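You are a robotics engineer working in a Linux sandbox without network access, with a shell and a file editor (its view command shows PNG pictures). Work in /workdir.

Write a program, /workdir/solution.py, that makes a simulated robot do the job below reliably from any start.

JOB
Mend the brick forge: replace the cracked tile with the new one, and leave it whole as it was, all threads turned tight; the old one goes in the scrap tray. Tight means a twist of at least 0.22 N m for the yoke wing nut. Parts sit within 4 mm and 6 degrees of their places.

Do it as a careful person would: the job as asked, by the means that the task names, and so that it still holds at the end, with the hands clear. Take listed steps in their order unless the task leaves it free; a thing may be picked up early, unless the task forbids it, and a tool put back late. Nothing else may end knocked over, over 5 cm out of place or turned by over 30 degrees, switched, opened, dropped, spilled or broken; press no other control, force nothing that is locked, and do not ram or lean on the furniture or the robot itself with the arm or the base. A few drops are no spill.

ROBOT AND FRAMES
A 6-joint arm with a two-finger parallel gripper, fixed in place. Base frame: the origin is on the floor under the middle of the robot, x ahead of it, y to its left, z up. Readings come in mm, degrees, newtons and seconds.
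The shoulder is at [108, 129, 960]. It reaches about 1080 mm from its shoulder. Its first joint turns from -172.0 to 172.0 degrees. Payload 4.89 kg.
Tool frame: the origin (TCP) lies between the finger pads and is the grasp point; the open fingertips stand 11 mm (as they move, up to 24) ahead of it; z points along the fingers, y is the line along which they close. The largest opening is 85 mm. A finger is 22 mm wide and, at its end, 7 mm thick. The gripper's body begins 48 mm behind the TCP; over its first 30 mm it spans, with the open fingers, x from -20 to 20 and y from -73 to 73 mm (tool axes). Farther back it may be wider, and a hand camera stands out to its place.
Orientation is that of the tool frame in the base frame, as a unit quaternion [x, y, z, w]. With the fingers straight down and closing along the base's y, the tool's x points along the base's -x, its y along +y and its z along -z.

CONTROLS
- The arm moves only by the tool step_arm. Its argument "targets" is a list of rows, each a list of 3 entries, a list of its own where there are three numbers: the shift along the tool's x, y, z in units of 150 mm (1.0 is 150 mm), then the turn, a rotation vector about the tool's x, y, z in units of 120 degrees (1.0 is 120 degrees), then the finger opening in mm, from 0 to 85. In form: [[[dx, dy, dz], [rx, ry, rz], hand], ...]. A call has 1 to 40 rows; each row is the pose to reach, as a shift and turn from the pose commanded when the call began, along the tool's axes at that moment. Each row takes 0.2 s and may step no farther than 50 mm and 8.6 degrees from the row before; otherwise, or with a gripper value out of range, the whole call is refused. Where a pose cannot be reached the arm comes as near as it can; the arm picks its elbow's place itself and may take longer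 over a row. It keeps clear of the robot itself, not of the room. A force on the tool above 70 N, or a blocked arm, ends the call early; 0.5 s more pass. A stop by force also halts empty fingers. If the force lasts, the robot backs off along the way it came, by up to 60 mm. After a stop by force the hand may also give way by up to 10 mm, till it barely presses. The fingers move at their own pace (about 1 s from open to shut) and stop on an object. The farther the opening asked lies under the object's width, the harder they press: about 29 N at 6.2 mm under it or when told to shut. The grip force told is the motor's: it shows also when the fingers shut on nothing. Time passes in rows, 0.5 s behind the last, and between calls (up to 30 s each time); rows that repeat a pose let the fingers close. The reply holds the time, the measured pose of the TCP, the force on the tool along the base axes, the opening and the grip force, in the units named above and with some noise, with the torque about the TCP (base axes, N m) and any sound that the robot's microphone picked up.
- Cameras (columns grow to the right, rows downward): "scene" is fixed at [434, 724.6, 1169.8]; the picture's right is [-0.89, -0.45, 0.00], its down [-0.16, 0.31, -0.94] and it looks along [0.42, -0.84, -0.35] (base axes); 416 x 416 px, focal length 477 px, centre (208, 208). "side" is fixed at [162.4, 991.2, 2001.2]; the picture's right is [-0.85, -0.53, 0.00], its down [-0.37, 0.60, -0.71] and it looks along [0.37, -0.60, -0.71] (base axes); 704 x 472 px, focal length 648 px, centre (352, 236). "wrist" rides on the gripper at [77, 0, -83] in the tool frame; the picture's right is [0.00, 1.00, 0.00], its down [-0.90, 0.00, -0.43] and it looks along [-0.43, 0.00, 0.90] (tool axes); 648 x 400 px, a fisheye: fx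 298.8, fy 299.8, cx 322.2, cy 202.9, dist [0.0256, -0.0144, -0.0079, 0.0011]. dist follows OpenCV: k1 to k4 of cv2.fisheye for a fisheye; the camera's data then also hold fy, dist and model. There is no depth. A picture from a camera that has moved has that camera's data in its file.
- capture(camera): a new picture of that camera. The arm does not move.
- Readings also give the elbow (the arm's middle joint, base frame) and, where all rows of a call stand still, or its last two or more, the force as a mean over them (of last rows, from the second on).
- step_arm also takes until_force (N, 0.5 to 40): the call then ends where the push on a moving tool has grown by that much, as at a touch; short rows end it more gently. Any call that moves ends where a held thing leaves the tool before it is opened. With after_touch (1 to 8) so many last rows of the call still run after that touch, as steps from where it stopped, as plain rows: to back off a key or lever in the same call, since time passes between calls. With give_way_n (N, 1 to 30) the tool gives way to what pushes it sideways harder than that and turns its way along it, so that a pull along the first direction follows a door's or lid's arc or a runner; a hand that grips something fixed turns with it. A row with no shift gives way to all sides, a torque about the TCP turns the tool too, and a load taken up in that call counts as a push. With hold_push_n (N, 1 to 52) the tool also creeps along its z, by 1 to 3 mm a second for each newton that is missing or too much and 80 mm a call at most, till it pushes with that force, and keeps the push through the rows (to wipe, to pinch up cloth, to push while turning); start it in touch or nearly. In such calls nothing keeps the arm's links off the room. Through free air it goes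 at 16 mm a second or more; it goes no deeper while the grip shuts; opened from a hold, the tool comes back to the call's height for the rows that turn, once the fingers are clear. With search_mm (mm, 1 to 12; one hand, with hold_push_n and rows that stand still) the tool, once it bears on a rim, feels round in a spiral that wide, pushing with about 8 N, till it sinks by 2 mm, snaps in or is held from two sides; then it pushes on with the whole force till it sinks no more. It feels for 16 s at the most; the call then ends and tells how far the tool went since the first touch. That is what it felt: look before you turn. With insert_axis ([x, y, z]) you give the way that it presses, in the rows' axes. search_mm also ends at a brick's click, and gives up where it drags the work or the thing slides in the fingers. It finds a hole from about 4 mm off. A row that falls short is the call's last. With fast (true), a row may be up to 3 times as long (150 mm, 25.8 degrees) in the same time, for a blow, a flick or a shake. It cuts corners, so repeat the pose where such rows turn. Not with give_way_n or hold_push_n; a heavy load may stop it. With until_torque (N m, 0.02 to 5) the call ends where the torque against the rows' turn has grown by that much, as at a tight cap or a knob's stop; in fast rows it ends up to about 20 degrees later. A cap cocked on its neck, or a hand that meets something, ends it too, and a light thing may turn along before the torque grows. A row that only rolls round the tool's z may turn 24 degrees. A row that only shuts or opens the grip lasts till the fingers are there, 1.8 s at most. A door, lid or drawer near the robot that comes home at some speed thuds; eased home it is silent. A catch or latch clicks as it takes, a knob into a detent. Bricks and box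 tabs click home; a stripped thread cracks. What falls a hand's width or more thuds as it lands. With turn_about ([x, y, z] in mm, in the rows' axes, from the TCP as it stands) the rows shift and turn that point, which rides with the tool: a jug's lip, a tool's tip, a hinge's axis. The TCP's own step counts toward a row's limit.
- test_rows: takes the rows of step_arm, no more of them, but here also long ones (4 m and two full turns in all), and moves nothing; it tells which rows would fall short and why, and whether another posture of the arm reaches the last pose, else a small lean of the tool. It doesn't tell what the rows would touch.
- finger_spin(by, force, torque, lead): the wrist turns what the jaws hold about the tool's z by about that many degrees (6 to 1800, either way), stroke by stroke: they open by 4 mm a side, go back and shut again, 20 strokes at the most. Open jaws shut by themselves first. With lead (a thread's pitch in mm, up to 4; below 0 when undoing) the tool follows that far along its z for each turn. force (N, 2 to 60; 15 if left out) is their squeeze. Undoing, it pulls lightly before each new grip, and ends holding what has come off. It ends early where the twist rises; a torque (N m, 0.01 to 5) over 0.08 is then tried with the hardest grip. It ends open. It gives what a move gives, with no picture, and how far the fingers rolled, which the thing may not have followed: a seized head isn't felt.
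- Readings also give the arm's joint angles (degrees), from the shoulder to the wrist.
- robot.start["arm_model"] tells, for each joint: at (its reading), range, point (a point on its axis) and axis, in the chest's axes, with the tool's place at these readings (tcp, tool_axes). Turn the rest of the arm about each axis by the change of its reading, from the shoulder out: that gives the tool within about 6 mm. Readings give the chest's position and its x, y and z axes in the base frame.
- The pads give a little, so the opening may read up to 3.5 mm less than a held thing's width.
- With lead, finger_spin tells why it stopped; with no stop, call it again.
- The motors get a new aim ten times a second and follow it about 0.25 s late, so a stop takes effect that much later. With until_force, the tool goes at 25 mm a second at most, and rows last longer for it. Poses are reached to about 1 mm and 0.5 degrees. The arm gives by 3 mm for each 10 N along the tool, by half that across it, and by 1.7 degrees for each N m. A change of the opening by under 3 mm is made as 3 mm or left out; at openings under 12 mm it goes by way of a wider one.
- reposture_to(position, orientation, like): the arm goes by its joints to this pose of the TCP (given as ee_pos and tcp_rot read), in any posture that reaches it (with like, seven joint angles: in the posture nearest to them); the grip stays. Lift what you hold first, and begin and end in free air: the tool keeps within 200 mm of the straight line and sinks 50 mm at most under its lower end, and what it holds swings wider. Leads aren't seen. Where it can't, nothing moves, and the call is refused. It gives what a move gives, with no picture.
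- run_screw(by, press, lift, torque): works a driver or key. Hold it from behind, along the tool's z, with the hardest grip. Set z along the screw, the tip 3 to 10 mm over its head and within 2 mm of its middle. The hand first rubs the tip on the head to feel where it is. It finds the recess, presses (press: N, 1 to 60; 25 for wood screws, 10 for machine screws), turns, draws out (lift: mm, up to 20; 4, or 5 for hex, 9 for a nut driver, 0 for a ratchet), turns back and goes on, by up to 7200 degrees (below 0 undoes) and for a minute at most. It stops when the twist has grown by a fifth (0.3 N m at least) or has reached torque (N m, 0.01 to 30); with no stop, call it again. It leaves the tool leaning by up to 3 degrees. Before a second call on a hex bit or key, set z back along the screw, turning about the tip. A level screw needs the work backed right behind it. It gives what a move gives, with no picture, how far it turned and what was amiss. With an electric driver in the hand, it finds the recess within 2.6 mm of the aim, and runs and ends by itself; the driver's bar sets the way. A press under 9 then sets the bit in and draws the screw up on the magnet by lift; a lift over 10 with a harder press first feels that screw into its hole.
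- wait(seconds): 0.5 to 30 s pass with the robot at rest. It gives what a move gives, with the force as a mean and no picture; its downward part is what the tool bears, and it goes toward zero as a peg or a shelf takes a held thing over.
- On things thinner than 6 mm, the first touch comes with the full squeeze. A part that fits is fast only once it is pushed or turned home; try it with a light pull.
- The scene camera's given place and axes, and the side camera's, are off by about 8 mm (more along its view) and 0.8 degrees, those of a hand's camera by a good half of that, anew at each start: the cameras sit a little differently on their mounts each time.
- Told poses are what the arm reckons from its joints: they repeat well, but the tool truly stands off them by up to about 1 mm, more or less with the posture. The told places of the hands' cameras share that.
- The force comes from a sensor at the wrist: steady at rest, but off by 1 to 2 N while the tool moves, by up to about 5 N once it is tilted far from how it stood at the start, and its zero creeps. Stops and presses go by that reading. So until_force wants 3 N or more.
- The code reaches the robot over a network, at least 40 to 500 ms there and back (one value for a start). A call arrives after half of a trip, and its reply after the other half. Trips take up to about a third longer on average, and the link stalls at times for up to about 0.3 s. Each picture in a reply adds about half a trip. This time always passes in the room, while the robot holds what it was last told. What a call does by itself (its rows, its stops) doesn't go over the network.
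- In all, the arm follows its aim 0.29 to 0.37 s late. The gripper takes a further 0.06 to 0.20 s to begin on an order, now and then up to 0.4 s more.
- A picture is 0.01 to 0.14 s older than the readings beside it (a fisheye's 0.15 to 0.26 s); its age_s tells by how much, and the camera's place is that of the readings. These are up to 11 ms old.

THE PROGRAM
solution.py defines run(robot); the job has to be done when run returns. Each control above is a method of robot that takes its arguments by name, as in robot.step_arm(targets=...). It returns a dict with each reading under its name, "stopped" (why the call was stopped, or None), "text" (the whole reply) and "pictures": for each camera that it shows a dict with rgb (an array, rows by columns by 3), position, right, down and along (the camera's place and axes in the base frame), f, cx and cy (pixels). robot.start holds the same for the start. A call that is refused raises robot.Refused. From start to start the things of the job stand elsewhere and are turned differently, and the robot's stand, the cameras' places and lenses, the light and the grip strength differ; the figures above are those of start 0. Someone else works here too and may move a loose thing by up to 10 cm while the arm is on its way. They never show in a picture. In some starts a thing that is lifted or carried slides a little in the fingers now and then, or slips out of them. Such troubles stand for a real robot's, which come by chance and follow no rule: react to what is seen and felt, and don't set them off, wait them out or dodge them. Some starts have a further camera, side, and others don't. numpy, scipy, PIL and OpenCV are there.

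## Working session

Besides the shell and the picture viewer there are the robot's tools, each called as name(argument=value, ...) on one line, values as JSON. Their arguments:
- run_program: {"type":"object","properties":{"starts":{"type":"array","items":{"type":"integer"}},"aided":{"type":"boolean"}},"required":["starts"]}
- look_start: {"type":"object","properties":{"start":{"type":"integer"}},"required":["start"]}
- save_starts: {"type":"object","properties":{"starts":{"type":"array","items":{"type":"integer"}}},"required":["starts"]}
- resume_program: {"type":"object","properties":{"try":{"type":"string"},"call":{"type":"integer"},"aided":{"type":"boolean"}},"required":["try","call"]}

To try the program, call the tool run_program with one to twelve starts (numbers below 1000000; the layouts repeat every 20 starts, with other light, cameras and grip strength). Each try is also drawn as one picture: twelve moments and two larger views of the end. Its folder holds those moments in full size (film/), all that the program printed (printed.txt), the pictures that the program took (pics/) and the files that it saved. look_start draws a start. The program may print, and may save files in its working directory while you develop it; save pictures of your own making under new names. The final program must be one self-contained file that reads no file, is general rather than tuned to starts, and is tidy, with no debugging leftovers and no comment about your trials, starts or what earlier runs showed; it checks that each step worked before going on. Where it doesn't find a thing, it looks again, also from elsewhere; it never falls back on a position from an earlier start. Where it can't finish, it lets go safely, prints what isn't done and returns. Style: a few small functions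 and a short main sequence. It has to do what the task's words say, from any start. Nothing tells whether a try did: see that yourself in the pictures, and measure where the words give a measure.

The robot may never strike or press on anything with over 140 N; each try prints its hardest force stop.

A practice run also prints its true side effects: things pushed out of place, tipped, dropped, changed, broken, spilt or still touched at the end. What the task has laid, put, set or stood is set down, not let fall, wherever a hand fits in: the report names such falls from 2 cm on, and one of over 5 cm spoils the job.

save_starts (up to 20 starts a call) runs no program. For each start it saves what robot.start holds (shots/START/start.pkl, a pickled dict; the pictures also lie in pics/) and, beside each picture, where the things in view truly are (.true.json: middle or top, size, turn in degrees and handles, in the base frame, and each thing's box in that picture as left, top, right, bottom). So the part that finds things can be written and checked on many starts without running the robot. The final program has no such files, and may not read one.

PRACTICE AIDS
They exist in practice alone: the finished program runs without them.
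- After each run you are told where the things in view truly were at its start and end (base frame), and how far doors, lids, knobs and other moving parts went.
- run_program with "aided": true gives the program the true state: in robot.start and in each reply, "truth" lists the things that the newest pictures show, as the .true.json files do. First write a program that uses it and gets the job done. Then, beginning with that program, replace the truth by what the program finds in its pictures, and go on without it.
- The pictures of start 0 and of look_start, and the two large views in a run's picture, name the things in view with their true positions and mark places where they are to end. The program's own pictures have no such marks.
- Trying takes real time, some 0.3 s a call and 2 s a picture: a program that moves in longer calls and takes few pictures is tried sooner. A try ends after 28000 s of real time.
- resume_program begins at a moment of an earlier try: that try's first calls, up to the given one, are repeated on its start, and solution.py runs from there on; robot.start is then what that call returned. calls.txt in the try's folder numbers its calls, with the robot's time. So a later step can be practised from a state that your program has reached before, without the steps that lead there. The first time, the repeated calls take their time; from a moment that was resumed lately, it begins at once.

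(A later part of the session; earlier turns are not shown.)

```bash
cd /workdir && ls && wc -l src/* && cat src/p1* src/p2*
```

```text
__pycache__
build.sh
dev
lst.py
pics
runs
shots
solution.py
src
start0
  183 src/p1_shapes.py
  219 src/p2_view.py
   88 src/p3_arm.py
   65 src/p4_bench.py
  129 src/p5_shop.py
  385 src/p6_job.py
 1069 total
"""Mend the brick forge: strip it down, swap the cracked tile and build it up again."""
from contextlib import suppress
from functools import cache
from itertools import product

import cv2
import numpy as np
from scipy.spatial import ConvexHull
from scipy.spatial.transform import Rotation


# ---------------------------------------------------------------- poses (4 x 4, mm and degrees)

def pose(x=0., y=0., z=0., yaw=0.):
    return twist([x, y, z, 0, 0, yaw])


def twist(step):
    """The pose of a shift and a rotation vector."""
    T = np.eye(4)
    T[:3, :3] = Rotation.from_rotvec(np.array(step[3:], float), degrees=True).as_matrix()
    T[:3, 3] = step[:3]
    return T


def untwist(T):
    return np.r_[T[:3, 3], Rotation.from_matrix(T[:3, :3]).as_rotvec(degrees=True)]


def apply(T, points):
    return np.asarray(points, float) @ T[:3, :3].T + T[:3, 3]


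def raised(T, height):
    return pose(z=height) @ T


def yaw_of(T):
    return np.degrees(np.arctan2(T[1, 0] - T[0, 1], T[0, 0] + T[1, 1]))


def tilt_of(T):
    return np.degrees(np.arccos(np.clip(T[2, 2], -1, 1)))


def level(T, z=None):
    return pose(*T[:2, 3], T[2, 3] if z is None else z, yaw_of(T))


def gap(a, b):
    return np.linalg.norm(a[:2, 3] - b[:2, 3])


def wrap(angle, period=360):
    return (angle + period / 2) % period - period / 2


inv = np.linalg.inv
DOWN = np.diag([-1., 1., -1., 1.])      # fingers down, closing along y, camera towards -x


# ---------------------------------------------------------------- shapes of the parts

def box(xs, ys, zs):
    return np.array([[x, y, z] for x in xs for y in ys for z in zs], float)


def ring(radius, z, y=0., sides=24):
    a = np.arange(sides) * 2 * np.pi / sides
    return np.c_[radius * np.cos(a), y + radius * np.sin(a), np.full(sides, z)]


def tube(radius, zs, y=0., sides=24):
    return np.vstack([ring(radius, z, y, sides) for z in zs])


class Shape:
    """Convex solids and drawn rims, sampled along their edges."""

    def __init__(self, solids, rims=(), spacing=4.):
        self.solids, self.rims = solids, rims
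        hulls = [ConvexHull(s) for s in solids]
        self.planes = [np.unique(h.equations.round(6), axis=0) for h in hulls]
        edges = [(*h.points[np.delete(h.simplices[i], k)], h.equations[i, :3], h.equations[j, :3])
                 for h in hulls for (i, k), j in np.ndenumerate(h.neighbors)
                 if i < j and h.equations[i, :3] @ h.equations[j, :3] < .9999]
        edges += [(a, b, (0, 0, 1), (0, 0, 1)) for rim in rims for a, b in zip(rim, np.roll(rim, 1, 0))]
        rows = []
        for a, b, n1, n2 in edges:
            length = np.linalg.norm(b - a)
            count = max(1, round(length / spacing))
            rows += [(a + (b - a) * (k + .5) / count, (b - a) / length, n1, n2) for k in range(count)]
        p, _, n1, n2 = np.moveaxis(np.array(rows), 1, 0)
        seam = self.holds(p + .3 * n1 - .1 * n2) | self.holds(p + .3 * n2 - .1 * n1)
        self.points, self.tangents, self.n1, self.n2 = np.moveaxis(np.array(rows)[~seam], 1, 0)
        self.corners = np.vstack(solids)
        self.radius = np.hypot(*self.corners[:, :2].T).max()
        self.height = self.corners[:, 2].max()

    def holds(self, points, grow=0):
        return np.any([(points @ e[:, :3].T + e[:, 3]).max(1) < grow for e in self.planes], 0)

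    def hides(self, points, eye, grow):
        """Which points the shape, grown by a margin, hides from the eye."""
        hidden = np.zeros(len(points), bool)
        for e in self.planes:
            speed = (eye - points) @ e[:, :3].T + 1e-9
            cross = -(points @ e[:, :3].T + e[:, 3] - grow) / speed
            hidden |= np.where(speed < 0, cross, 0).max(1) < np.where(speed > 0, cross, 1).min(1)
        return hidden


def fingertip(opening):
    """How far the fingertips stand ahead of the TCP."""
    return np.sqrt(57.1 ** 2 - (opening / 2 - 4.9) ** 2) - 32


@cache
def hand_shape(opening, whole=True):
    """The gripper in the tool frame; the whole hand includes the wrist and the camera."""
    half, tip = opening / 2, fingertip(opening)
    pad = box((-11, 11), (half, half + 7), (tip - 38, tip))
    finger = np.vstack([box((-8, 8), (half + 1, half + 11), [tip - 5]),
                        box((-14, 14), (half + 1, half + 16), [tip - 32])])
    links = np.vstack([box((-14, 14), (half + 3, half + 16), [tip - 32]), box((-14, 14), [half + 33], [tip - 43]),
                       box((-20, 20), (half + 3, half + 14), [tip - 55]), box((-20, 20), (12, 70), [-80])])
    solids = [s * (1, side, 1) for s in (pad, finger, links) for side in (-1, 1)]
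    solids.append(box((-30, 30), (-45, 45), (-90, -62)))
    if whole:
        solids += [tube(45, (-150, -75), sides=12), box((35, 100), (-25, 25), (-110, -66))]
    return Shape(solids, spacing=12)


PAD_SIDES = Shape([box((10.9, 11), (43.9 * s, 49 * s), (-27.1, 7.1)) for s in (-1, 1)], spacing=2)
WING = np.array([[x, y, z] for x in (-2, 2)
                 for y, z in [(7, 1), (14.5, 7), (19.5, 15), (19.5, 20), (17, 22), (12, 18), (7, 12)]])
TILE = Shape([box((-75, 75), (-29, 29), (0, 20))])
NUT = Shape([tube(8.5, (0, 12)), WING, WING * (1, -1, 1)], [ring(4.1, 12, sides=16)], spacing=1.5)
BACK = Shape([box((-14, 14), (-22.5, 22.5), (0, 58.8))], spacing=2.5)
ROOF = Shape([box((-75, 75), (-55, 55), (0, 24)), tube(15.3, (24, 60.4))], [ring(11, 60.4)])
TRAY = Shape([box((-98.5, 98.5), (-53.5, 53.5), (0, 30))])
YOKE = Shape([box((-22.8, 22.8), (-95, 95), (0, 5)), *[box((20 * s, 22.8 * s), (-55, 55), (0, 18)) for s in (-1, 1)]],
             [ring(5.5, 5, -80, 12), ring(5.5, 5, 80, 12), ring(16.5, 5)])
FRAME = Shape([box((-89.4, 89.4), (-94.7, 94.7), (21.3, 25.8)), box((-124.4, -81.3), (-40, 40), (42.5, 44.7)),
               tube(4, (25.8, 155.4), -80, 12), tube(4, (25.8, 155.4), 80, 12)])
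BURNER = Shape([tube(20, (140, 142)), np.vstack([ring(10, 104), tube(21, (124, 140))]), tube(18.3, (52, 60), sides=6),
                np.vstack([ring(8.5, 0), tube(10, (4, 104))]), tube(3.8, (142, 162.5), sides=6)], spacing=3)


def wall_shape(side):
    return Shape([box((-75, 75), (-16, 16), (21.5, 80)), box((-75, 75), (-9 * side, 16 * side), (0, 21.5))])


# Log ratios red/green and blue/green beyond the bench's, their tolerance, and the range of relative brightness.
GREEN, GREY, DARK = (0, 0, .06, .15, 3), (.08, .11, .08, .1, 4), (.11, .04, .08, .1, .8)
CREAM, TAN, BROWN = (.15, -.01, .07, .6, 4), (.32, -.25, .12, .6, 4), (.22, -.09, .09, .25, 1.1)
BLUE, RED, BRASS = (-.14, .32, .16, .1, 2), (.94, -.02, .35, .05, 2), (.29, -.68, .25, .2, 3)


class Part:
    """A thing of the job. Its origin is the middle of its foot; its first solid bears its colour."""

    def __init__(self, name, shape, colour, seat=None, entry=0, grip=None, width=0, opening=0, period=180):
        self.name, self.shape, self.colour, self.period = name, shape, colour, period
        self.seat, self.entry = seat, entry                  # its pose in the forge; how deep it goes in
        self.grip = None if grip is None else grip @ DOWN    # the tool's pose in its own frame
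        self.width, self.opening = width, opening            # of the fingers, holding it and before
        self.pose = self.spot = None                         # where it is; its spot on the bench
        self.seated = False
        self.play = np.r_[np.ones(5), 1 if period > 6 else .001]     # no picture tells the turn of a round part


def forge_parts():
    """The loose parts in building order. The forge's x runs from its mouth to its back."""
    return [Part('cracked tile', TILE, BROWN, pose(0, 0, 26), 20, pose(z=25), 58, 68),
            Part('left wall', wall_shape(1), CREAM, pose(-.4, 39.7, 26), 20, pose(-30, 0, 76), 32, 46, 360),
            Part('right wall', wall_shape(-1), CREAM, pose(-.4, -39.7, 26), 20, pose(-30, 0, 76), 32, 46, 360),
            Part('back brick', BACK, CREAM, pose(60.5, 0, 46), 60, pose(0, 0, 58, 90), 28, 44),
            Part('roof', ROOF, CREAM, pose(0, 0, 106), 0, pose(z=56), 30, 50),
            Part('yoke', YOKE, BLUE, pose(0, 0, 130), 36, pose(0, 0, 25, 90), 46, 62),
            Part('left wing nut', NUT, GREY, pose(0, 80, 135), 21, pose(0, 0, 26, 90), 16.5, 32),
            Part('right wing nut', NUT, GREY, pose(0, -80, 135), 21, pose(0, 0, 26, 90), 16.5, 32),
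            Part('burner', BURNER, BRASS, pose(0, 0, 114), 52, pose(z=131), 42, 70, 6)]


# ---------------------------------------------------------------- pictures

def sample(image, pixels):
    pixels = np.asarray(pixels, np.float32)
    return cv2.remap(image, pixels[..., 0], pixels[..., 1], cv2.INTER_LINEAR)


def grid(xs, ys, z):
    return np.stack([*np.meshgrid(xs, ys, indexing='ij'), np.full((len(xs), len(ys)), z)], -1)


def grown(image, cells):
    return cv2.dilate(image, cv2.getStructuringElement(cv2.MORPH_ELLIPSE, (2 * cells + 1,) * 2))


class Camera:
    """The wrist camera's pose on the tool, and the bench's hue in its pictures."""

    def __init__(self, shot, tool):
        told = np.eye(4)
        told[:3, :3] = Rotation.from_matrix(np.c_[shot['right'], shot['down'], shot['along']]).as_matrix()
        told[:3, 3] = shot['position']
        self.mount = inv(tool) @ told
        self.tint = None

    def nudged(self, step):
        mount = twist([0, 0, 0, *step[3:]]) @ self.mount
        mount[:3, 3] = self.mount[:3, 3] + step[:3]
        return mount

    def balance(self, view):
        """Take the commonest green in a view for the bench's."""
        hues = view.hue[(view.rgb[..., 1] > 60) & (view.hue.sum(2) < -.1)]
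        counts, reds, blues = np.histogram2d(*hues.T, bins=60, range=[(-.4, .2)] * 2)
        i, j = np.unravel_index(cv2.GaussianBlur(counts, (0, 0), 1.5).argmax(), counts.shape)
        self.tint = np.array([reds[i], blues[j]]) + .005


class View:
    """One picture of the wrist camera, with the pose of the tool that took it."""

    def __init__(self, camera, shot, tool, opening):
        self.camera, self.shot, self.tool = camera, shot, tool
        self.hand = hand_shape(round(np.clip(opening, 0, 85)), False)
        self.rgb = cv2.GaussianBlur(np.asarray(shot['rgb'], np.float32), (0, 0), .6)
        logs = np.log(cv2.GaussianBlur(self.rgb, (0, 0), 1) + 4)
        self.hue = logs[..., ::2] - logs[..., 1:2]
        self.tones = np.dstack([self.rgb, self.rgb @ np.float32([-1.5, 3, -1.5])])      # grey on green stands out

    @property
    def eye(self):
        return apply(self.tool, self.camera.mount[:3, 3])

    def project(self, points):
        s, q = self.shot, apply(inv(self.tool @ self.camera.mount), points)
        radius = np.hypot(q[..., 0], q[..., 1]) + 1e-9
        angle = np.minimum(np.arctan2(radius, q[..., 2]), 1.5)
        scale = angle * np.polyval([*s['dist'][::-1], 1], angle ** 2) / radius
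        return q[..., :2] * scale[..., None] * (s['f'], s['fy']) + (s['cx'], s['cy'])

    def sees(self, points, screens):
        """Which points lie inside the picture, behind neither the hand nor the screens (shape, pose)."""
        half = np.array(self.rgb.shape[1::-1]) / 2
        off = self.project(points) - half
        seen = (abs(off[..., 1]) < half[1] - 5) & (np.hypot(off[..., 0], off[..., 1]) < half[0] - 6)
        for shape, T in screens:
            grow = 1.5 if shape is self.hand else -.25
            seen[seen] = ~shape.hides(apply(inv(T), points[seen]), apply(inv(T), self.eye), grow)
        return seen

    def likeness(self, colour):
        """For each pixel, from 0 to 1, how well it has the colour."""
        red, blue, tolerance, darkest, brightest = colour
        hue, green = self.hue - self.camera.tint, self.rgb[..., 1]
        bench = green[(np.linalg.norm(hue, axis=2) < .04) & (green > 30)]
        brightness = green / (np.median(bench) if len(bench) > 2000 else 100)
        miss = np.linalg.norm(hue - (red, blue), axis=2) / tolerance
        return np.float32(((brightness > darkest) & (brightness < brightest)) / (1 + miss ** 4))

    def outline(self, shape, T, screens):
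        """The shape's edge samples in sight: points, tangents and whether they are its free silhouette."""
        sight = apply(inv(T), self.eye) - shape.points
        front1, front2 = (sight * shape.n1).sum(1) > 0, (sight * shape.n2).sum(1) > 0
        bend = (shape.n1 * shape.n2).sum(1)
        keep = (front1 != front2) | (front1 & ((bend < .6) | (bend == 1)))
        hand = [] if shape is PAD_SIDES else [(self.hand, self.tool)]
        keep[keep] = self.sees(apply(T, shape.points[keep]), [(shape, T), *hand, *screens])
        seams = [other.holds(apply(inv(S) @ T, shape.points[keep]), 2.5) for other, S in screens]
        return shape.points[keep], shape.tangents[keep], ((front1 != front2) | (bend == 1))[keep] & ~np.any(seams, 0)

    def edges(self, points, tangents, window, slide):
        """The picture's edge near each sample: pixel, normal, miss and contrast. All may slide together."""
        pixels = self.project(points)
        along = self.project(points + tangents) - pixels
        along /= np.linalg.norm(along, axis=1, keepdims=True) + 1e-9
        normal, each = along[:, ::-1] * (1, -1), np.arange(len(points))
        steps = np.arange(-2 * window - slide - 1.5, 2 * window + slide + 1.6, .5)
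        line = pixels[:, None] + normal[:, None] * steps[:, None]
        colours = sum(sample(self.tones, line + k * along[:, None]) for k in (-1, 0, 1)) / 3
        slope = np.linalg.norm(colours[:, 2:] - colours[:, :-2], axis=2) / np.sqrt(colours[:, 1:-1, :3].mean(2) + 10)
        low, mid, high, steps = slope[:, :-2], slope[:, 1:-1], slope[:, 2:], steps[2:-2]
        shifts = np.mgrid[-slide:slide + 1, -slide:slide + 1].reshape(2, -1)
        shifts = shifts[:, np.hypot(*shifts) <= slide]
        gains = cv2.GaussianBlur(np.minimum(mid, 1.5), (9, 1), 0)
        gains = gains[each[:, None], np.rint(2 * (normal @ shifts - steps[0])).astype(int)].sum(0)
        centre = normal @ shifts[:, (gains * (1 - .1 * np.hypot(*shifts) / (slide + 1))).argmax()]
        peaks = np.where((mid >= low) & (mid >= high), mid, 0)
        best = each, (peaks * np.exp(-.5 * ((steps - centre[:, None]) / window) ** 2)).argmax(1)
        shift = steps[best[1]] + .25 * np.clip((high - low) / (2 * mid - low - high + 1e-6), -1, 1)[best]
        return pixels + normal * shift[:, None], normal, shift - centre, peaks[best]


def fit(views, shape, screens, model, slack, slide=0):
    """Lay a shape's edges on those in the views. model(q, view) is its pose, slack the spread of q.

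    Returns q and the share of the silhouette that lies on an edge."""
    q, share = np.zeros(len(slack)), 0
    for window, reach in [(4, slide), (3, slide // 2), (2, slide // 4), (1.5, 0), (1, 0), (1, 0)][0 if slide else 2:]:
        matches, hits = [], []
        for view in views:
            T = model(q, view)
            points, tangents, silhouette = view.outline(shape, T, screens)
            if silhouette.sum() >= 12:
                pixels, normal, miss, contrast = view.edges(apply(T, points), tangents @ T[:3, :3].T, window, reach)
                weight = np.minimum(contrast / 1.2, 1) / np.hypot(1, 2 * miss / window) * 15 / np.sqrt(len(miss) + 20)
                matches.append((view, points, pixels, normal * weight[:, None]))
                hits += list(((abs(miss) < 1) & (contrast > .45))[silhouette])
        if not matches:
            return q, 0

        def misses(q):
            return np.concatenate([q / slack] + [((view.project(apply(model(q, view), points)) - pixels) * pull).sum(1)
                                                 for view, points, pixels, pull in matches])
        now = misses(q)
        slopes = np.transpose([misses(q + step) - now for step in 1e-3 * np.eye(len(q))]) / 1e-3
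        q, share = q - np.linalg.lstsq(slopes, now, rcond=None)[0], np.mean(hits)
    return q, share


# The spread of a pose (shift and turn): of a part that rests, and of one that is held firmly, has slid or has tipped.
RESTING, FIRM, SLID, TIPPED = np.array([(5, 5, .2, .03, .03, 5), (.7, .3, .7, .3, .5, 3),
                                        (.5, .3, 3, .3, .5, 3), (2, .3, 2, .3, 3, 3)])


def refine(view, part, guess, screens, slack=RESTING, slide=6):
    """The part's pose near a guess, and from 0 to 1 how well edges and colour bear it out."""
    q, share = fit([view], part.shape, screens, lambda q, _: guess @ twist(q), slack * part.play, slide)
    T = guess @ twist(q)
    return T, min(share, 1.3 * coloured(view, part, T, screens))


def coloured(view, part, T, screens):
    """The share of the part's face in sight that has its colour."""
    solid = part.shape.solids[0]
    top = solid[solid[:, 2] == solid[:, 2].max()]
    inner = np.random.default_rng(0).dirichlet(np.full(len(top), 2 / len(top)), 200) @ top
    points = apply(T, inner)
    points = points[view.sees(points, [(part.shape, T), (view.hand, view.tool), *screens])]
    return sample(view.likeness(part.colour), view.project(points)[None]).mean() if len(points) > 15 else 1


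def candidates(view, part, around, radius, screens, count=3):
    """Poses at the height of a given one, and within a radius of it, where a patch has the part's colour and form."""
    solid, cell = part.shape.solids[0], 2.5 if part.shape.radius > 40 else 1.25
    solids = [solid] if part.shape is not NUT else part.shape.solids
    top, pad = around[2, 3] + solid[:, 2].max(), int((part.shape.radius + 30) / cell)
    steps = cell * np.arange(-pad - int(radius / cell), pad + int(radius / cell) + 1)
    plane = grid(around[0, 3] + steps, around[1, 3] + steps, top)
    picture = 2 * sample(view.likeness(part.colour), view.project(plane)) - 1
    picture[~view.sees(plane, [(view.hand, view.tool), *screens])] = 0
    yaws, scores = yaw_of(around) + np.arange(0, min(part.period, 180), 6), []
    for yaw in yaws:
        patch = np.zeros((2 * pad + 1,) * 2, np.uint8)
        for corners in solids:
            rays = apply(pose(*around[:3, 3], yaw), corners) - view.eye
            spots = (view.eye + rays * (top - view.eye[2]) / rays[:, 2:] - around[:3, 3])[:, 1::-1] / cell + pad
            cv2.fillConvexPoly(patch, cv2.convexHull(np.int32(np.rint(spots))), 1)
        border = grown(patch, 4) - patch
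        scores.append(cv2.matchTemplate(picture, np.float32(patch / patch.sum() - border / border.sum()), cv2.TM_CCORR))
    best, turn, found = np.max(scores, 0), np.argmax(scores, 0), []
    while len(found) < count and best.max() > .5:
        i, j = np.unravel_index(best.argmax(), best.shape)
        found.append(pose(*plane[i + pad, j + pad, :2], around[2, 3], yaws[turn[i, j]]))
        cv2.circle(best, (int(j), int(i)), 10, 0, -1)
    return found


def covered(part, T, screens):
    """Whether a part at a pose would be inside or under another."""
    solid = part.shape.solids[0]
    inner = .75 * solid + .25 * solid.mean(0)
    inner[:, 2] = solid[:, 2].min() + 2
    return any(shape.hides(apply(inv(S) @ T, inner), np.array([0, 0, 1e4]), -1).any() for shape, S in screens)


def search(view, part, around, radius, screens):
    """The likeliest pose of a part that stands within a radius of a given pose, and its score."""
    guesses = [closer for rough in candidates(view, part, around, radius, screens)
               for closer in candidates(view, part, rough, 20, screens, 1)]
    found = [refine(view, part, guess, screens) for guess in guesses if not covered(part, guess, screens)]
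    T, score = max(found, key=lambda f: f[1], default=(around, 0))
    turn = yaw_of(T) - yaw_of(around)
    return T @ pose(yaw=wrap(turn, min(part.period, 180)) - turn), score


def in_hand(view, part, hold, screens):
    """A held part's pose on the tool, and its score. It may have slid or tipped in the fingers, a nut also turned."""
    def tried(guess, slack, slide, doubt):
        q, score = fit([view], part.shape, screens, lambda q, _: view.tool @ twist(q) @ guess, slack * part.play, slide)
        return twist(q) @ guess, score - doubt

    holds = [hold @ pose(yaw=turn) for turn in ((0, -20, 20) if part.shape is NUT else (0,))]
    found = [tried(guess, FIRM, 4, 0) for guess in holds]
    if found[0][1] < .92:
        found += [tried(raised(guess, drop), SLID, 6, .08) for guess in holds for drop in range(-3, 16, 3)]
        found += [tried(twist([0, 0, drop, 0, tip, 0]) @ hold, TIPPED, 12, .18) for drop in (0, 5, 10) for tip in (-7, 0, 7)]
    return max(found, key=lambda f: f[1])
```

```bash
cd /workdir && cat src/p3* src/p4* src/p5*
```

```text
# ---------------------------------------------------------------- the arm

class Trouble(Exception):
    """The job cannot go on."""


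class Setback(Trouble):
    """A step went wrong and may be tried again."""


STILL = None                            # a step in which the arm stands
AXIS = np.array([60., 0.])              # where the first joint's axis stands


def overreach(T, shifts=np.zeros(2)):
    """How far a pose of the tool, shifted sideways, lies beyond the arm's reach."""
    wrist = apply(T, (0, 0, -242))
    reach = np.hypot(np.sqrt(817 ** 2 - (wrist[2] - 960) ** 2) + 100, 127)
    return np.linalg.norm(wrist[:2] + shifts - AXIS, axis=-1) - reach


def reachable(T):
    """The same place, with the tool leaning outward as far as the arm needs to reach it."""
    x, y = (T[:2, 3] - AXIS) / np.linalg.norm(T[:2, 3] - AXIS)
    lean = np.degrees(np.arcsin(np.clip((overreach(T) + 6) / 242, 0, .5)))
    return twist([*T[:3, 3], y * lean, -x * lean, 0]) @ pose(*-T[:3, 3]) @ T


def bearing(T):
    """The tool's yaw at this place with the last joint in the middle of its range."""
    x, y = T[:2, 3] - AXIS
    return np.degrees(np.arctan2(y, x) - np.arcsin(127 / np.hypot(x, y)))


def heading(T):
    return yaw_of(T @ DOWN)


def between(a, b, pace, roll):
    """Poses of the tool from a to b, never turning through the back."""
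    ends = [np.r_[T[:3, 3], heading(T), untwist(pose(yaw=-heading(T)) @ T @ DOWN)[3:]] for T in (a, b)]
    change = ends[1] - ends[0]
    shift, lean = np.linalg.norm(change[:3]), np.linalg.norm(change[4:])
    count = int(np.ceil(max(shift / pace, (abs(change[3]) + lean) / (roll if shift + lean < 1e-4 else 8), 1) - 1e-6))
    return [pose(*v[:4]) @ twist([0, 0, 0, *v[4:]]) @ DOWN for v in np.linspace(*ends, count + 1)[1:]]


class Arm:
    def __init__(self, robot):
        self.robot, self.opening = robot, 85
        self.read(robot.start)
        self.aim = self.tool
        self.camera = Camera(robot.start['pictures']['wrist'], self.tool)

    def read(self, reply):
        self.reply, self.width = reply, reply['gripper_width']
        self.tool = pose(*reply['ee_pos'])
        self.tool[:3, :3] = Rotation.from_quat(reply['tcp_rot']).as_matrix()

    def move(self, *steps, pace=42, roll=22.5, **stops):
        """Go through poses, finger openings and stills. False if the arm was stopped."""
        rows, here = [], self.aim
        for step in steps:
            if isinstance(step, np.ndarray):
                rows += [(T, self.opening) for T in between(here, reachable(step), pace, roll)]
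                here = rows[-1][0]
            else:
                self.opening = self.opening if step is STILL else step
                rows.append((here, self.opening))
        return all(self.send(rows[k:k + 40], **stops) for k in range(0, len(rows), 40))

    def send(self, rows, **stops):
        targets, last = [], np.zeros(3)
        for T, opening in rows:
            shift, turn = np.split(untwist(inv(self.aim) @ T), 2)
            last = turn * (1 - 360 / np.linalg.norm(turn)) if np.linalg.norm(turn - last) > 180 else turn
            targets.append([list(shift / 150), list(last / 120), float(opening)])
        self.read(self.robot.step_arm(targets=targets, **stops))
        done = not self.reply['stopped'] and 'out of reach' not in self.reply['text']
        self.aim = rows[-1][0] if done and 'hold_push_n' not in stops else self.tool
        return done

    def look(self):
        shot = self.robot.capture(camera='wrist')['pictures']['wrist']
        self.aim = self.aim @ twist(.3 * untwist(inv(self.aim) @ self.tool))
        return View(self.camera, shot, self.tool, self.width)


# ---------------------------------------------------------------- room on the bench

class Bench:
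    """A map of the bench top round the forge."""
    CELL = 4

    def __init__(self, forge, views, bodies):
        x, y, self.z = forge[:3, 3]
        self.ground = grid(x + np.arange(-400, 400, self.CELL), y + np.arange(-560, 560, self.CELL), self.z)
        self.unknown = np.zeros(self.ground.shape[:2], np.float32)
        seen = np.array([grown(np.uint8(~view.sees(self.ground, [(view.hand, view.tool), *bodies])), 2) == 0 for view in views])
        likeness = [cv2.blur(sample(view.likeness(GREEN), view.project(self.ground)), (2, 2)) for view in views]
        green = seen.any(0) & (np.where(seen, likeness, 1).min(0) > .3)
        clear = cv2.medianBlur(np.uint8(green | (self.skyline(bodies, 16) > 0)), 5)
        edge = np.median(clear.argmax(0)[clear.sum(0) > 40])
        self.front = np.arange(len(clear))[:, None] <= edge
        labels = cv2.connectedComponents(np.uint8(clear & ~self.front))[1]
        self.clear = labels == labels[self.cells(forge[:3, 3])]
        depth = self.CELL * cv2.distanceTransform(np.uint8(~(self.clear | self.front)), cv2.DIST_L2, 3)
        self.unknown = (105 + 1.5 * depth) * (depth > 0)        # the wider a strange thing, the taller it may be

    def cells(self, points):
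        index = np.rint((points[..., :2] - self.ground[0, 0, :2]) / self.CELL).astype(int)
        return index[..., 0].clip(0, self.ground.shape[0] - 1), index[..., 1].clip(0, self.ground.shape[1] - 1)

    def skyline(self, bodies, margin):
        """For each cell the height of what stands within a margin: bodies (shape, pose) and unknown things."""
        tops = self.unknown.copy()
        for corners in sorted((apply(T, s) for shape, T in bodies for s in shape.solids), key=lambda c: c[:, 2].max()):
            outline = cv2.convexHull(np.int32(np.c_[self.cells(corners)[::-1]]))
            cv2.fillConvexPoly(tops, outline, corners[:, 2].max() - self.z)
        return grown(tops, round(margin / self.CELL))

    def safe_height(self, points, poses, bodies):
        """The least height of the tool at which points that ride with it clear everything along the poses."""
        tops = self.z + self.skyline(bodies, 12)
        return max((tops[self.cells(apply(T, points))] - points @ T[2, :3]).max() for T in poses) + 28

    def spot(self, part, bodies, hands, near, margin):
        """The free pose for a part nearest to a place, with room for its hand and for other hands (points)."""
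        taken = (self.skyline(bodies, margin) > 0) | (grown(np.uint8(self.front), margin // 8) > 0)
        taken |= np.linalg.norm(self.ground - self.ground.mean((0, 1)), axis=2) > 470
        tops = self.skyline(bodies, 8)
        tops[tops == 0] = -np.inf
        ceiling = np.full(tops.shape, 1e4, np.float32)
        np.minimum.at(ceiling, self.cells(hands), hands[:, 2])
        ceiling = -grown(-ceiling, 3)
        body = np.vstack([part.shape.points[k::11] * (f, f, 1) for k, f in enumerate((1, 1, 1, .7, .4, .1))])
        hand = apply(part.grip, hand_shape(part.opening).points[::2])
        found = []
        for yaw in np.arange(-90, 91, 15):
            T = pose(0, 0, self.z, yaw - heading(part.grip))
            places = self.ground[::2, ::2][~taken[::2, ::2]] * (1, 1, 0)
            places = places[overreach(raised(T @ part.grip, 90), places[:, :2]) < -15]
            for points in apply(T, part.shape.corners), apply(T, body):
                cells = self.cells(places[:, None] + points)
                places = places[~(taken[cells] | (ceiling[cells] < points[:, 2] + 8)).any(1)]
            points = apply(T, hand)
            places = places[(self.z + tops[self.cells(places[:, None] + points)] < points[:, 2] - 8).all(1)]
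            found += [(np.hypot(x - near[0], y - near[1]) + abs(yaw) / 4, x, y, yaw) for x, y, _ in places]
        if found:
            _, x, y, yaw = min(found)
            return pose(x, y, self.z, yaw - heading(part.grip))


# ---------------------------------------------------------------- finding things

HIGH = 1120                             # a height of the tool above everything on the bench
SURE, CLEAR = .6, .85                   # the scores from which a thing counts as seen, and as beyond doubt


class Shop:
    """All that is known about the work."""

    def __init__(self, robot):
        self.arm, self.bench, self.held, self.hold = Arm(robot), None, None, None
        self.stack = forge_parts()
        self.old_tile, *self.walls, self.back, self.roof, self.yoke = self.stack[:6]
        *self.nuts, self.burner = self.stack[6:]
        self.new_tile = forge_parts()[0]
        self.new_tile.name, self.new_tile.colour = 'new tile', TAN
        self.frame, self.tray = Part('frame', FRAME, DARK, pose()), Part('scrap tray', TRAY, RED)
        self.parts = [self.frame, self.tray, self.new_tile, *self.stack]

    def bodies(self, *but):
        return [(p.shape, p.pose) for p in self.parts if p.pose is not None and p not in (self.held, *but)]

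    def screens(self, *but):
        """What may stand between the camera and a part."""
        held = [(self.held.shape, self.arm.tool @ self.hold)] if self.held not in (None, *but) else []
        return self.bodies(self.tray, *but) + held

    def guides(self, part):
        """The parts in the forge that a part goes into or between."""
        return [p for p in {self.burner: [self.roof], self.back: self.walls}.get(part, []) if p.seated]

    def seat(self, part):
        return level(np.mean([p.pose @ inv(p.seat) @ part.seat for p in self.guides(part) or [self.frame]], 0))

    def shift(self, part, T):
        """Note a part's pose; what sits in the frame goes with the frame."""
        for rider in [p for p in self.parts if p.seated and part is self.frame]:
            rider.pose = T @ inv(part.pose) @ rider.pose
        part.pose = T


def sight_forge(shop, x, y, radius):
    """Look down from high up for the blue yoke: the forge's rough pose, its score and the view."""
    shop.arm.move(raised(shop.arm.aim, HIGH - shop.arm.aim[2, 3]), 85, pose(x, y, HIGH) @ DOWN, STILL, STILL)
    view = shop.arm.look()
    shop.arm.camera.balance(view)
    T, score = max((search(view, shop.yoke, pose(x + 60, y, z), radius, []) for z in range(780, 961, 20)),
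                   key=lambda f: f[1])
    return pose(*T[:2, 3], T[2, 3] - shop.yoke.seat[2, 3], wrap(yaw_of(T), 180)), score, view


def find_forge(shop):
    for y in (60, -200, 320):
        rough, _, wide = sight_forge(shop, 660, y, 280)
        forge, score, close = sight_forge(shop, rough[0, 3] - 40, rough[1, 3], 100)
        if score > SURE:
            return forge, [wide, close]
    raise Trouble('the forge was not found')


def calibrate(shop, forge, views):
    """Fit the forge and the camera's mount to views from all round; the open pads give the mount's height."""
    camera = shop.arm.camera
    whole = Shape([apply(p.seat, s) for p in (shop.frame, shop.roof, shop.yoke) for s in p.shape.solids])
    for slide in (28, 16, 8, 4):
        def model(q, view):
            mount = camera.nudged([*q[6:8], 0, *q[8:]])
            return view.tool @ camera.mount @ inv(view.tool @ mount) @ forge @ twist(q[:6])
        screens = [(p.shape, forge @ p.seat) for p in shop.stack if p not in (shop.roof, shop.yoke)]
        q, score = fit(views, whole, screens, model, np.array([9, 9, 9, .01, .01, 5, 9, 9, 1, 1, 1]), slide)
        forge, camera.mount = forge @ twist(q[:6]), camera.nudged([*q[6:8], 0, *q[8:]])
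    fits = [(z, *fit(views[:3], PAD_SIDES, [], lambda q, view: view.tool @ pose(*q + (0, 0, z)), np.array([.5, .5, 3])))
            for z in range(-14, 15, 2)]
    z, q, pads = max(fits, key=lambda f: f[2])
    if min(score, pads) < SURE:
        raise Trouble('the camera could not be calibrated')
    camera.mount = raised(camera.mount, -z - q[2])
    return pose(*forge[:2, 3], forge[2, 3] + z + q[2], yaw_of(forge))


def survey(shop):
    forge, views = find_forge(shop)
    for x, y, yaw in [(-60, -170, 0), (-30, 0, 80), (-30, 0, -80), (-90, 200, 0)]:
        shop.arm.move(pose(*forge[:3, 3] + (x, y, 335), yaw) @ DOWN, STILL, STILL)
        views.append(shop.arm.look())
    take_stock(shop, calibrate(shop, forge, views), views)


def take_stock(shop, forge, views):
    """Place all parts, and map the bench."""
    shop.frame.pose = forge
    for part in shop.stack:
        if abs(heading(forge @ part.seat @ part.grip) - bearing(forge)) > 90 and part.period == 180:
            part.seat = part.seat @ pose(yaw=180)
        part.pose, part.seated = forge @ part.seat, True
    for part in (shop.tray, shop.new_tile):
        T, score = max((search(view, part, pose(*forge[:3, 3]), 420, shop.bodies()) for view in (views[0], views[2], views[-1])),
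                       key=lambda f: f[1])
        if score < SURE:
            raise Trouble(f'the {part.name} was not found')
        part.pose = T
    shop.bench = Bench(forge, views, shop.bodies())


def choose_spot(shop, part, spots, near, margin):
    """A spot on the bench for a part, clear of all that stands there or has a spot or a seat there."""
    others = [(p, T) for p in shop.parts if p is not part for T in (p.pose, spots.get(p)) if T is not None]
    others += [(p, shop.seat(p)) for p in shop.stack] + [(shop.old_tile, shop.tray.pose)]
    hands = np.vstack([apply(T @ p.grip, hand_shape(p.opening).points) for p, T in others if p.grip is not None])
    return shop.bench.spot(part, [(p.shape, T) for p, T in others], hands, near, margin)


def plan_spots(shop):
    """Spots for all parts that are still to come off, the largest first and as far apart as there is room."""
    parts = [p for p in (shop.new_tile, *shop.stack[1:]) if p is shop.held or p.seated and shop.old_tile.seated]
    parts.sort(key=lambda p: -np.ptp(p.shape.corners[:, :2], axis=0).prod())
    for margin, angle in product((24, 20, 16, 12, 8, 4), range(0, 360, 18)):
        near, spots = apply(shop.frame.pose @ pose(yaw=angle), (500 if angle else 0, 0, 0)), {}
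        for part in parts:
            spots[part] = choose_spot(shop, part, spots, near, margin)
            if spots[part] is None:
                break
        else:
            for part in parts:
                part.spot = spots[part]
            return
    raise Trouble('there is no room for the parts on the bench')
```

```bash
cd /workdir && cat src/p6*
```

```text
# ---------------------------------------------------------------- getting about and looking

ASIDES = [(0, 0, 0), (0, 0, 110), (0, 110, 90), (0, -110, 90), (-110, 0, 90)]


def above_all(shop, T, path):
    """A pose of the tool, raised so far that the hand and its load clear everything along a path."""
    points = hand_shape(round(shop.arm.width)).points
    if shop.held:
        points = np.vstack([points, apply(shop.hold, shop.held.shape.points)])
    return reachable(raised(T, max(0, shop.bench.safe_height(points, path, shop.bodies()) - T[2, 3])))


def travel(shop, goal):
    """Go up, across and down to a pose."""
    ends = shop.arm.aim, goal
    for _ in range(2):
        ends = [above_all(shop, T, [ends[0], *between(*ends, 8, 8)]) for T in ends]
    arrived = shop.arm.move(ends[0], STILL, ends[1], STILL, goal, STILL, STILL)
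    check_grip(shop, arrived)
    if not arrived:
        raise Setback('the arm was stopped on its way')


def viewpoint(part):
    """A pose of the tool from which the camera sees a part well."""
    facing = pose(z=part.shape.height + 110, yaw=0 if part.grip is None else heading(part.grip))
    return level(part.pose) @ facing @ pose(25) @ DOWN


def follow_frame(shop, view):
    """Note where the frame stands. If it has been moved, the uppermost large part on it leads the way."""
    frame, before = shop.frame, shop.frame.pose
    T, score = refine(view, frame, before, shop.screens(frame))
    if score < SURE:
        mark = next((p for p in (shop.yoke, shop.roof, shop.new_tile, shop.old_tile) if p.seated), frame)
        T, _ = search(view, mark, mark.pose, 130, shop.screens(frame, *[p for p in shop.parts if p.seated]))
        shop.shift(frame, level(T @ inv(mark.pose) @ before, shop.bench.z))
        T, score = refine(view, frame, frame.pose, shop.screens(frame))
    shop.shift(frame, level(T, shop.bench.z) if score > SURE else before)
    return score > SURE


def sight(shop, part, place):
    """Look for a part from a place: where it was last, else round there and on the bench below."""
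    travel(shop, above_all(shop, place, [place]))
    view = shop.arm.look()
    if part is shop.frame:
        return follow_frame(shop, view)
    trust, screens = .25 if part.seated and follow_frame(shop, view) else .1, shop.screens(part)
    found = [refine(view, part, part.pose, screens)]
    if found[0][1] < CLEAR:
        found += [search(view, part, level(part.pose, z), 130, screens) for z in {part.pose[2, 3], shop.bench.z}]
    T, score = max(found, key=lambda f: f[1] + trust * (gap(f[0], part.pose) < 3))
    if score + (trust - .1) * (gap(T, part.pose) < 3) < SURE:
        return False
    part.pose = T
    part.seated = part.grip is not None and gap(T, shop.seat(part)) < 10
    return True


def locate(shop, part):
    """Note where a part is, looking from higher up and from the sides if it is not where it was."""
    for aside in ASIDES:
        before = part.pose
        if sight(shop, part, pose(*aside) @ viewpoint(part)):
            if not any(aside) and gap(before, part.pose) < 20 or sight(shop, part, viewpoint(part)):
                return
    raise Trouble(f'the {part.name} was not found')


# ---------------------------------------------------------------- taking and setting down

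def check_grip(shop, arrived=True):
    """Make sure that the fingers still hold their part."""
    part, arm = shop.held, shop.arm
    if part and not arrived:
        arm.move(STILL, STILL, STILL)
    if part and not -5 < arm.width - part.width < 3:
        shop.held, last = None, arm.tool @ shop.hold
        if gap(last, part.pose) > 30:
            part.pose, part.seated = level(last, shop.bench.z), False
        raise Setback(f'the {part.name} is not in the fingers')


def close_on(shop, part, grasp):
    """Lower the open fingers round a part and shut them."""
    arm = shop.arm
    if not arm.move(grasp, STILL, pace=5, until_force=8):
        arm.move(raised(arm.aim, 30))
        raise Setback(f'the fingers met something on their way to the {part.name}')
    x, _, z, _, pitch, _ = untwist(inv(arm.tool) @ part.pose @ part.grip)
    shop.held, shop.hold = part, twist([x, 0, z, 0, pitch, 0]) @ inv(part.grip)
    arm.move(0, STILL)
    check_grip(shop)


def fetch(shop, part):
    """Find a part, grip it and lift it free."""
    arm = shop.arm
    locate(shop, part)
    if part.seated and part in shop.nuts:
        unscrew(shop, part)
    else:
        part.spot = level(part.pose) if part.spot is None else part.spot
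        arm.move(part.opening)
        travel(shop, raised(part.pose @ part.grip, 36))
        close_on(shop, part, part.pose @ part.grip)
    free = arm.move(raised(arm.aim, part.entry * part.seated + 8), STILL, pace=5, until_force=18)
    check_grip(shop, free)
    if not free:
        lower(shop, part.pose)
        let_go(shop)
        raise Setback(f'the {part.name} sticks')
    part.seated = False


def hover(shop, goal, height):
    """Hold the part above a goal and see how it lies in the fingers. Returns the view and whether it showed."""
    part = shop.held
    travel(shop, raised(goal, height) @ inv(shop.hold))
    view = shop.arm.look()
    hold, score = in_hand(view, part, shop.hold, shop.screens(part))
    if score > .4:
        shop.hold = hold
    return view, score > .4


def lower(shop, goal, height=None):
    """Lower the held part to a pose until it bears, yielding to chamfers. Returns the height still missing."""
    arm, target = shop.arm, goal @ inv(shop.hold)
    if height:
        arm.move(raised(target, height), STILL, pace=20)
    while True:
        before = arm.tool[2, 3]
        check_grip(shop, arm.move(raised(target, -10), pace=4, until_force=6))
        missing = arm.tool[2, 3] - target[2, 3]
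        if missing < 1.5 or before - arm.tool[2, 3] < 1:
            return missing
        target = pose(*(arm.tool - target)[:2, 3]) @ target


def let_go(shop):
    part, shop.held = shop.held, None
    part.pose = part.pose if part.seated else level(shop.arm.tool @ shop.hold)
    shop.arm.move(part.opening, STILL)
    shop.arm.move(raised(shop.arm.aim, 36), pace=12)


def stand(shop, part):
    """Set the held part down on its spot; True if it bore there."""
    if abs(lower(shop, part.spot, 90)) > 8:
        shop.arm.move(raised(part.spot, 90) @ inv(shop.hold))
        return False
    let_go(shop)
    part.pose = level(part.pose, part.spot[2, 3])
    locate(shop, part)
    return True


def park(shop, part):
    """Stand the held part on the bench; where something is twice in the way, choose another spot."""
    for _ in range(3):
        for _ in range(2):
            hover(shop, part.spot, 90)
            if stand(shop, part):
                return
        shop.bench.unknown = shop.bench.skyline([(part.shape, raised(part.spot, 30))], 0)
        plan_spots(shop)
    raise Trouble(f'the {part.name} could not be set down')


def scrap(shop, part):
    """Lay the held part in the tray."""
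    for _ in range(3):
        part.spot = raised(shop.tray.pose, 4)
        view, _ = hover(shop, part.spot, 90)
        T, score = refine(view, shop.tray, shop.tray.pose, shop.screens())
        if score > SURE and gap(T, part.spot) < 6 and stand(shop, part):
            if gap(part.pose, shop.tray.pose) > 25:
                raise Setback(f'the {part.name} lies beside the tray')
            return
        any(sight(shop, shop.tray, pose(*aside) @ viewpoint(shop.tray)) for aside in ASIDES[::-1])
    raise Trouble(f'the {part.name} could not be laid in the tray')


# ---------------------------------------------------------------- building up

def insert(shop, part):
    """Lower the held part into its place in the forge, seeking round it if it catches."""
    depth = THREAD if part in shop.nuts else 0
    for nudge in [(0, 0), (-1.2, 0), (0, 1.2), (0, -1.2), (1.2, 0)]:
        view, seen = hover(shop, shop.seat(part), part.entry + 20)
        if not seen or tilt_of(shop.hold @ part.grip) > 12:
            raise Setback(f'the {part.name} lies askew in the fingers')
        if not follow_frame(shop, view):
            locate(shop, shop.frame)
            continue
        for guide in shop.guides(part):
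            T, score = refine(view, guide, guide.pose, shop.screens(guide))
            guide.pose = T if score > CLEAR else guide.pose
        goal = shop.seat(part) @ pose(*nudge, depth)
        missing = lower(shop, goal, part.entry - depth + 6)
        if missing > 6 and part in (*shop.nuts, shop.burner):
            shop.arm.move(*[STILL] * 5, hold_push_n=8, search_mm=4)
            missing = (shop.arm.tool @ shop.hold)[2, 3] - goal[2, 3]
        if missing < (4 if depth else 2.5):
            return
        shop.arm.move(raised(shop.arm.aim, part.entry + 20 - missing - depth), STILL, pace=8)
    raise Setback(f'the {part.name} does not go in')


def check_seat(shop, part):
    locate(shop, part)
    miss = untwist(inv(shop.seat(part)) @ part.pose)
    if np.linalg.norm(miss[:3]) > 2.5 or tilt_of(part.pose) > 2 or abs(miss[5]) > 3 and part not in shop.nuts:
        raise Setback(f'the {part.name} does not sit in its place')


# ---------------------------------------------------------------- wing nuts

PITCH, THREAD = 1.25, 8                 # of the rods; how far a nut is screwed on
SNUG, TIGHT = .17, .38                  # N m; the second is well above what the job asks


def rise(shop, nut):
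    """How far a nut stands above its seat."""
    return nut.pose[2, 3] - shop.seat(nut)[2, 3]


def grip_nut(shop, nut, way):
    """Grip a nut on its rod, with the wrist wound back for a stroke one way: 1 undoes, -1 does up."""
    middle = bearing(nut.pose) - 30 * way
    yaw = middle + wrap(heading(nut.pose @ nut.grip) - middle, 180)
    nut.pose = pose(*nut.pose[:3, 3], yaw - heading(nut.grip))
    grasp = raised(nut.pose @ nut.grip, np.clip(rise(shop, nut) + .3 * way, 0, THREAD) - rise(shop, nut))
    if shop.held:
        shop.held, over = None, pose(*grasp[:2, 3], grasp[2, 3] + 26, heading(shop.arm.aim)) @ DOWN
        shop.arm.move(nut.opening, over, STILL, raised(grasp, 26), STILL)
    else:
        shop.arm.move(nut.opening)
        travel(shop, raised(grasp, 26))
    close_on(shop, nut, grasp)


def wind(shop, nut, angle, **stops):
    """Turn the held nut (above 0 undoes), gripping anew when the wrist runs out. False if its twist stopped it."""
    arm, way = shop.arm, np.sign(angle)
    end = bearing(nut.pose) + 90 * way
    while way * angle > 1:
        if way * (end - heading(arm.aim)) < 4:
            grip_nut(shop, nut, way)
        before = heading(arm.aim)
        free = arm.move(arm.aim @ pose(yaw=-min(angle, end - before, key=abs)), STILL, **stops)
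        turned = heading(arm.aim) - before
        nut.pose = nut.pose @ pose(z=min(PITCH * turned / 360, THREAD - rise(shop, nut)), yaw=turned)
        angle -= turned
        check_grip(shop, free)
        if not free:
            return False
    return True


def lifts(shop):
    """Whether a light pull lifts the held nut."""
    return shop.arm.move(raised(shop.arm.aim, 5), STILL, pace=2.5, until_force=6)


def unscrew(shop, nut):
    grip_nut(shop, nut, 1)
    wind(shop, nut, (THREAD - rise(shop, nut)) * 360 / PITCH)
    for _ in range(10):
        if lifts(shop):
            return
        wind(shop, nut, 180)
    raise Trouble(f'the {nut.name} does not come off')


def screw_on(shop, nut):
    """Run the held nut down its rod to just above the yoke, which a single nut would tip."""
    start = level(shop.arm.tool @ shop.hold, shop.seat(nut)[2, 3] + THREAD)
    nut.pose, nut.seated = start, True
    if not wind(shop, nut, (.7 - THREAD) * 360 / PITCH, until_torque=.25):
        raise Setback(f'the {nut.name} binds')
    if lifts(shop):
        nut.pose = level(nut.pose, start[2, 3])
        raise Setback(f'the {nut.name} has not taken the thread')


def tighten(shop, nut, torque):
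    """Do up the held nut until it holds a torque: steadily while it runs free, then in small steps."""
    while rise(shop, nut) > -2.5:
        wind(shop, nut, -4)
        held = shop.arm.reply['ft_torque'][2]
        if held > torque:
            return
        if held < .15:
            wind(shop, nut, -110, roll=3, until_torque=.12)
    raise Setback(f'the {nut.name} does not come tight')


# ---------------------------------------------------------------- the job

def remove(shop, part):
    fetch(shop, part)
    set_aside(shop, part)


def install(shop, part):
    fetch(shop, part)
    insert(shop, part)
    if part in shop.nuts:
        screw_on(shop, part)
    let_go(shop)
    if not part.seated:
        part.pose, part.seated = level(part.pose, shop.seat(part)[2, 3]), True
    check_seat(shop, part)


def clamp(shop, yoke):
    """Do up the nuts in turn. The first to bear is eased off again, so that the yoke comes down level."""
    left, right = shop.nuts
    for nut, torque, ease in [(right, SNUG, 50), (left, SNUG, 0), (right, TIGHT, 0), (left, TIGHT, 0), (right, .3, 0)]:
        locate(shop, nut)
        grip_nut(shop, nut, -1)
        tighten(shop, nut, torque)
        wind(shop, nut, ease)
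        let_go(shop)
    check_seat(shop, yoke)


def set_aside(shop, part):
    (scrap if part is shop.old_tile else park)(shop, part)


def recover(shop):
    """Get the hand empty and clear."""
    if shop.held and shop.held.seated:
        let_go(shop)
    elif shop.held:
        set_aside(shop, shop.held)
    shop.arm.move(raised(shop.arm.aim, 30), pace=10)


def attempt(shop, step, part):
    """Do a step, with further tries after a setback."""
    for count in range(5):
        try:
            if count:
                recover(shop)
            return step(shop, part)
        except Setback as setback:
            print(f'Trying again: {setback}.')
    raise Trouble(f'could not {step.__name__} the {part.name}')


def withdraw(shop):
    """Set down whatever the hand holds and raise it clear of the work."""
    with suppress(Trouble):
        recover(shop)
    with suppress(Trouble):
        if shop.held:
            travel(shop, raised(shop.held.spot, 90) @ inv(shop.hold))
            lower(shop, shop.held.spot)
            let_go(shop)
    shop.arm.move(raised(shop.arm.aim, HIGH - shop.arm.aim[2, 3]), STILL, 85, pose(600, 0, HIGH) @ DOWN)


def run(robot):
    shop = Shop(robot)
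    steps = [(remove, part) for part in shop.stack[::-1]]
    steps += [(install, part) for part in (shop.new_tile, *shop.stack[1:-1])]
    steps += [(clamp, shop.yoke), (install, shop.burner)]
    try:
        survey(shop)
        plan_spots(shop)
        while steps:
            attempt(shop, *steps[0])
            del steps[0]
        print('The forge is mended.')
    except (Trouble, robot.Refused) as trouble:
        print(f'Stopped: {trouble}. Not done:', ', '.join(f'{step.__name__} the {part.name}' for step, part in steps))
    withdraw(shop)
```

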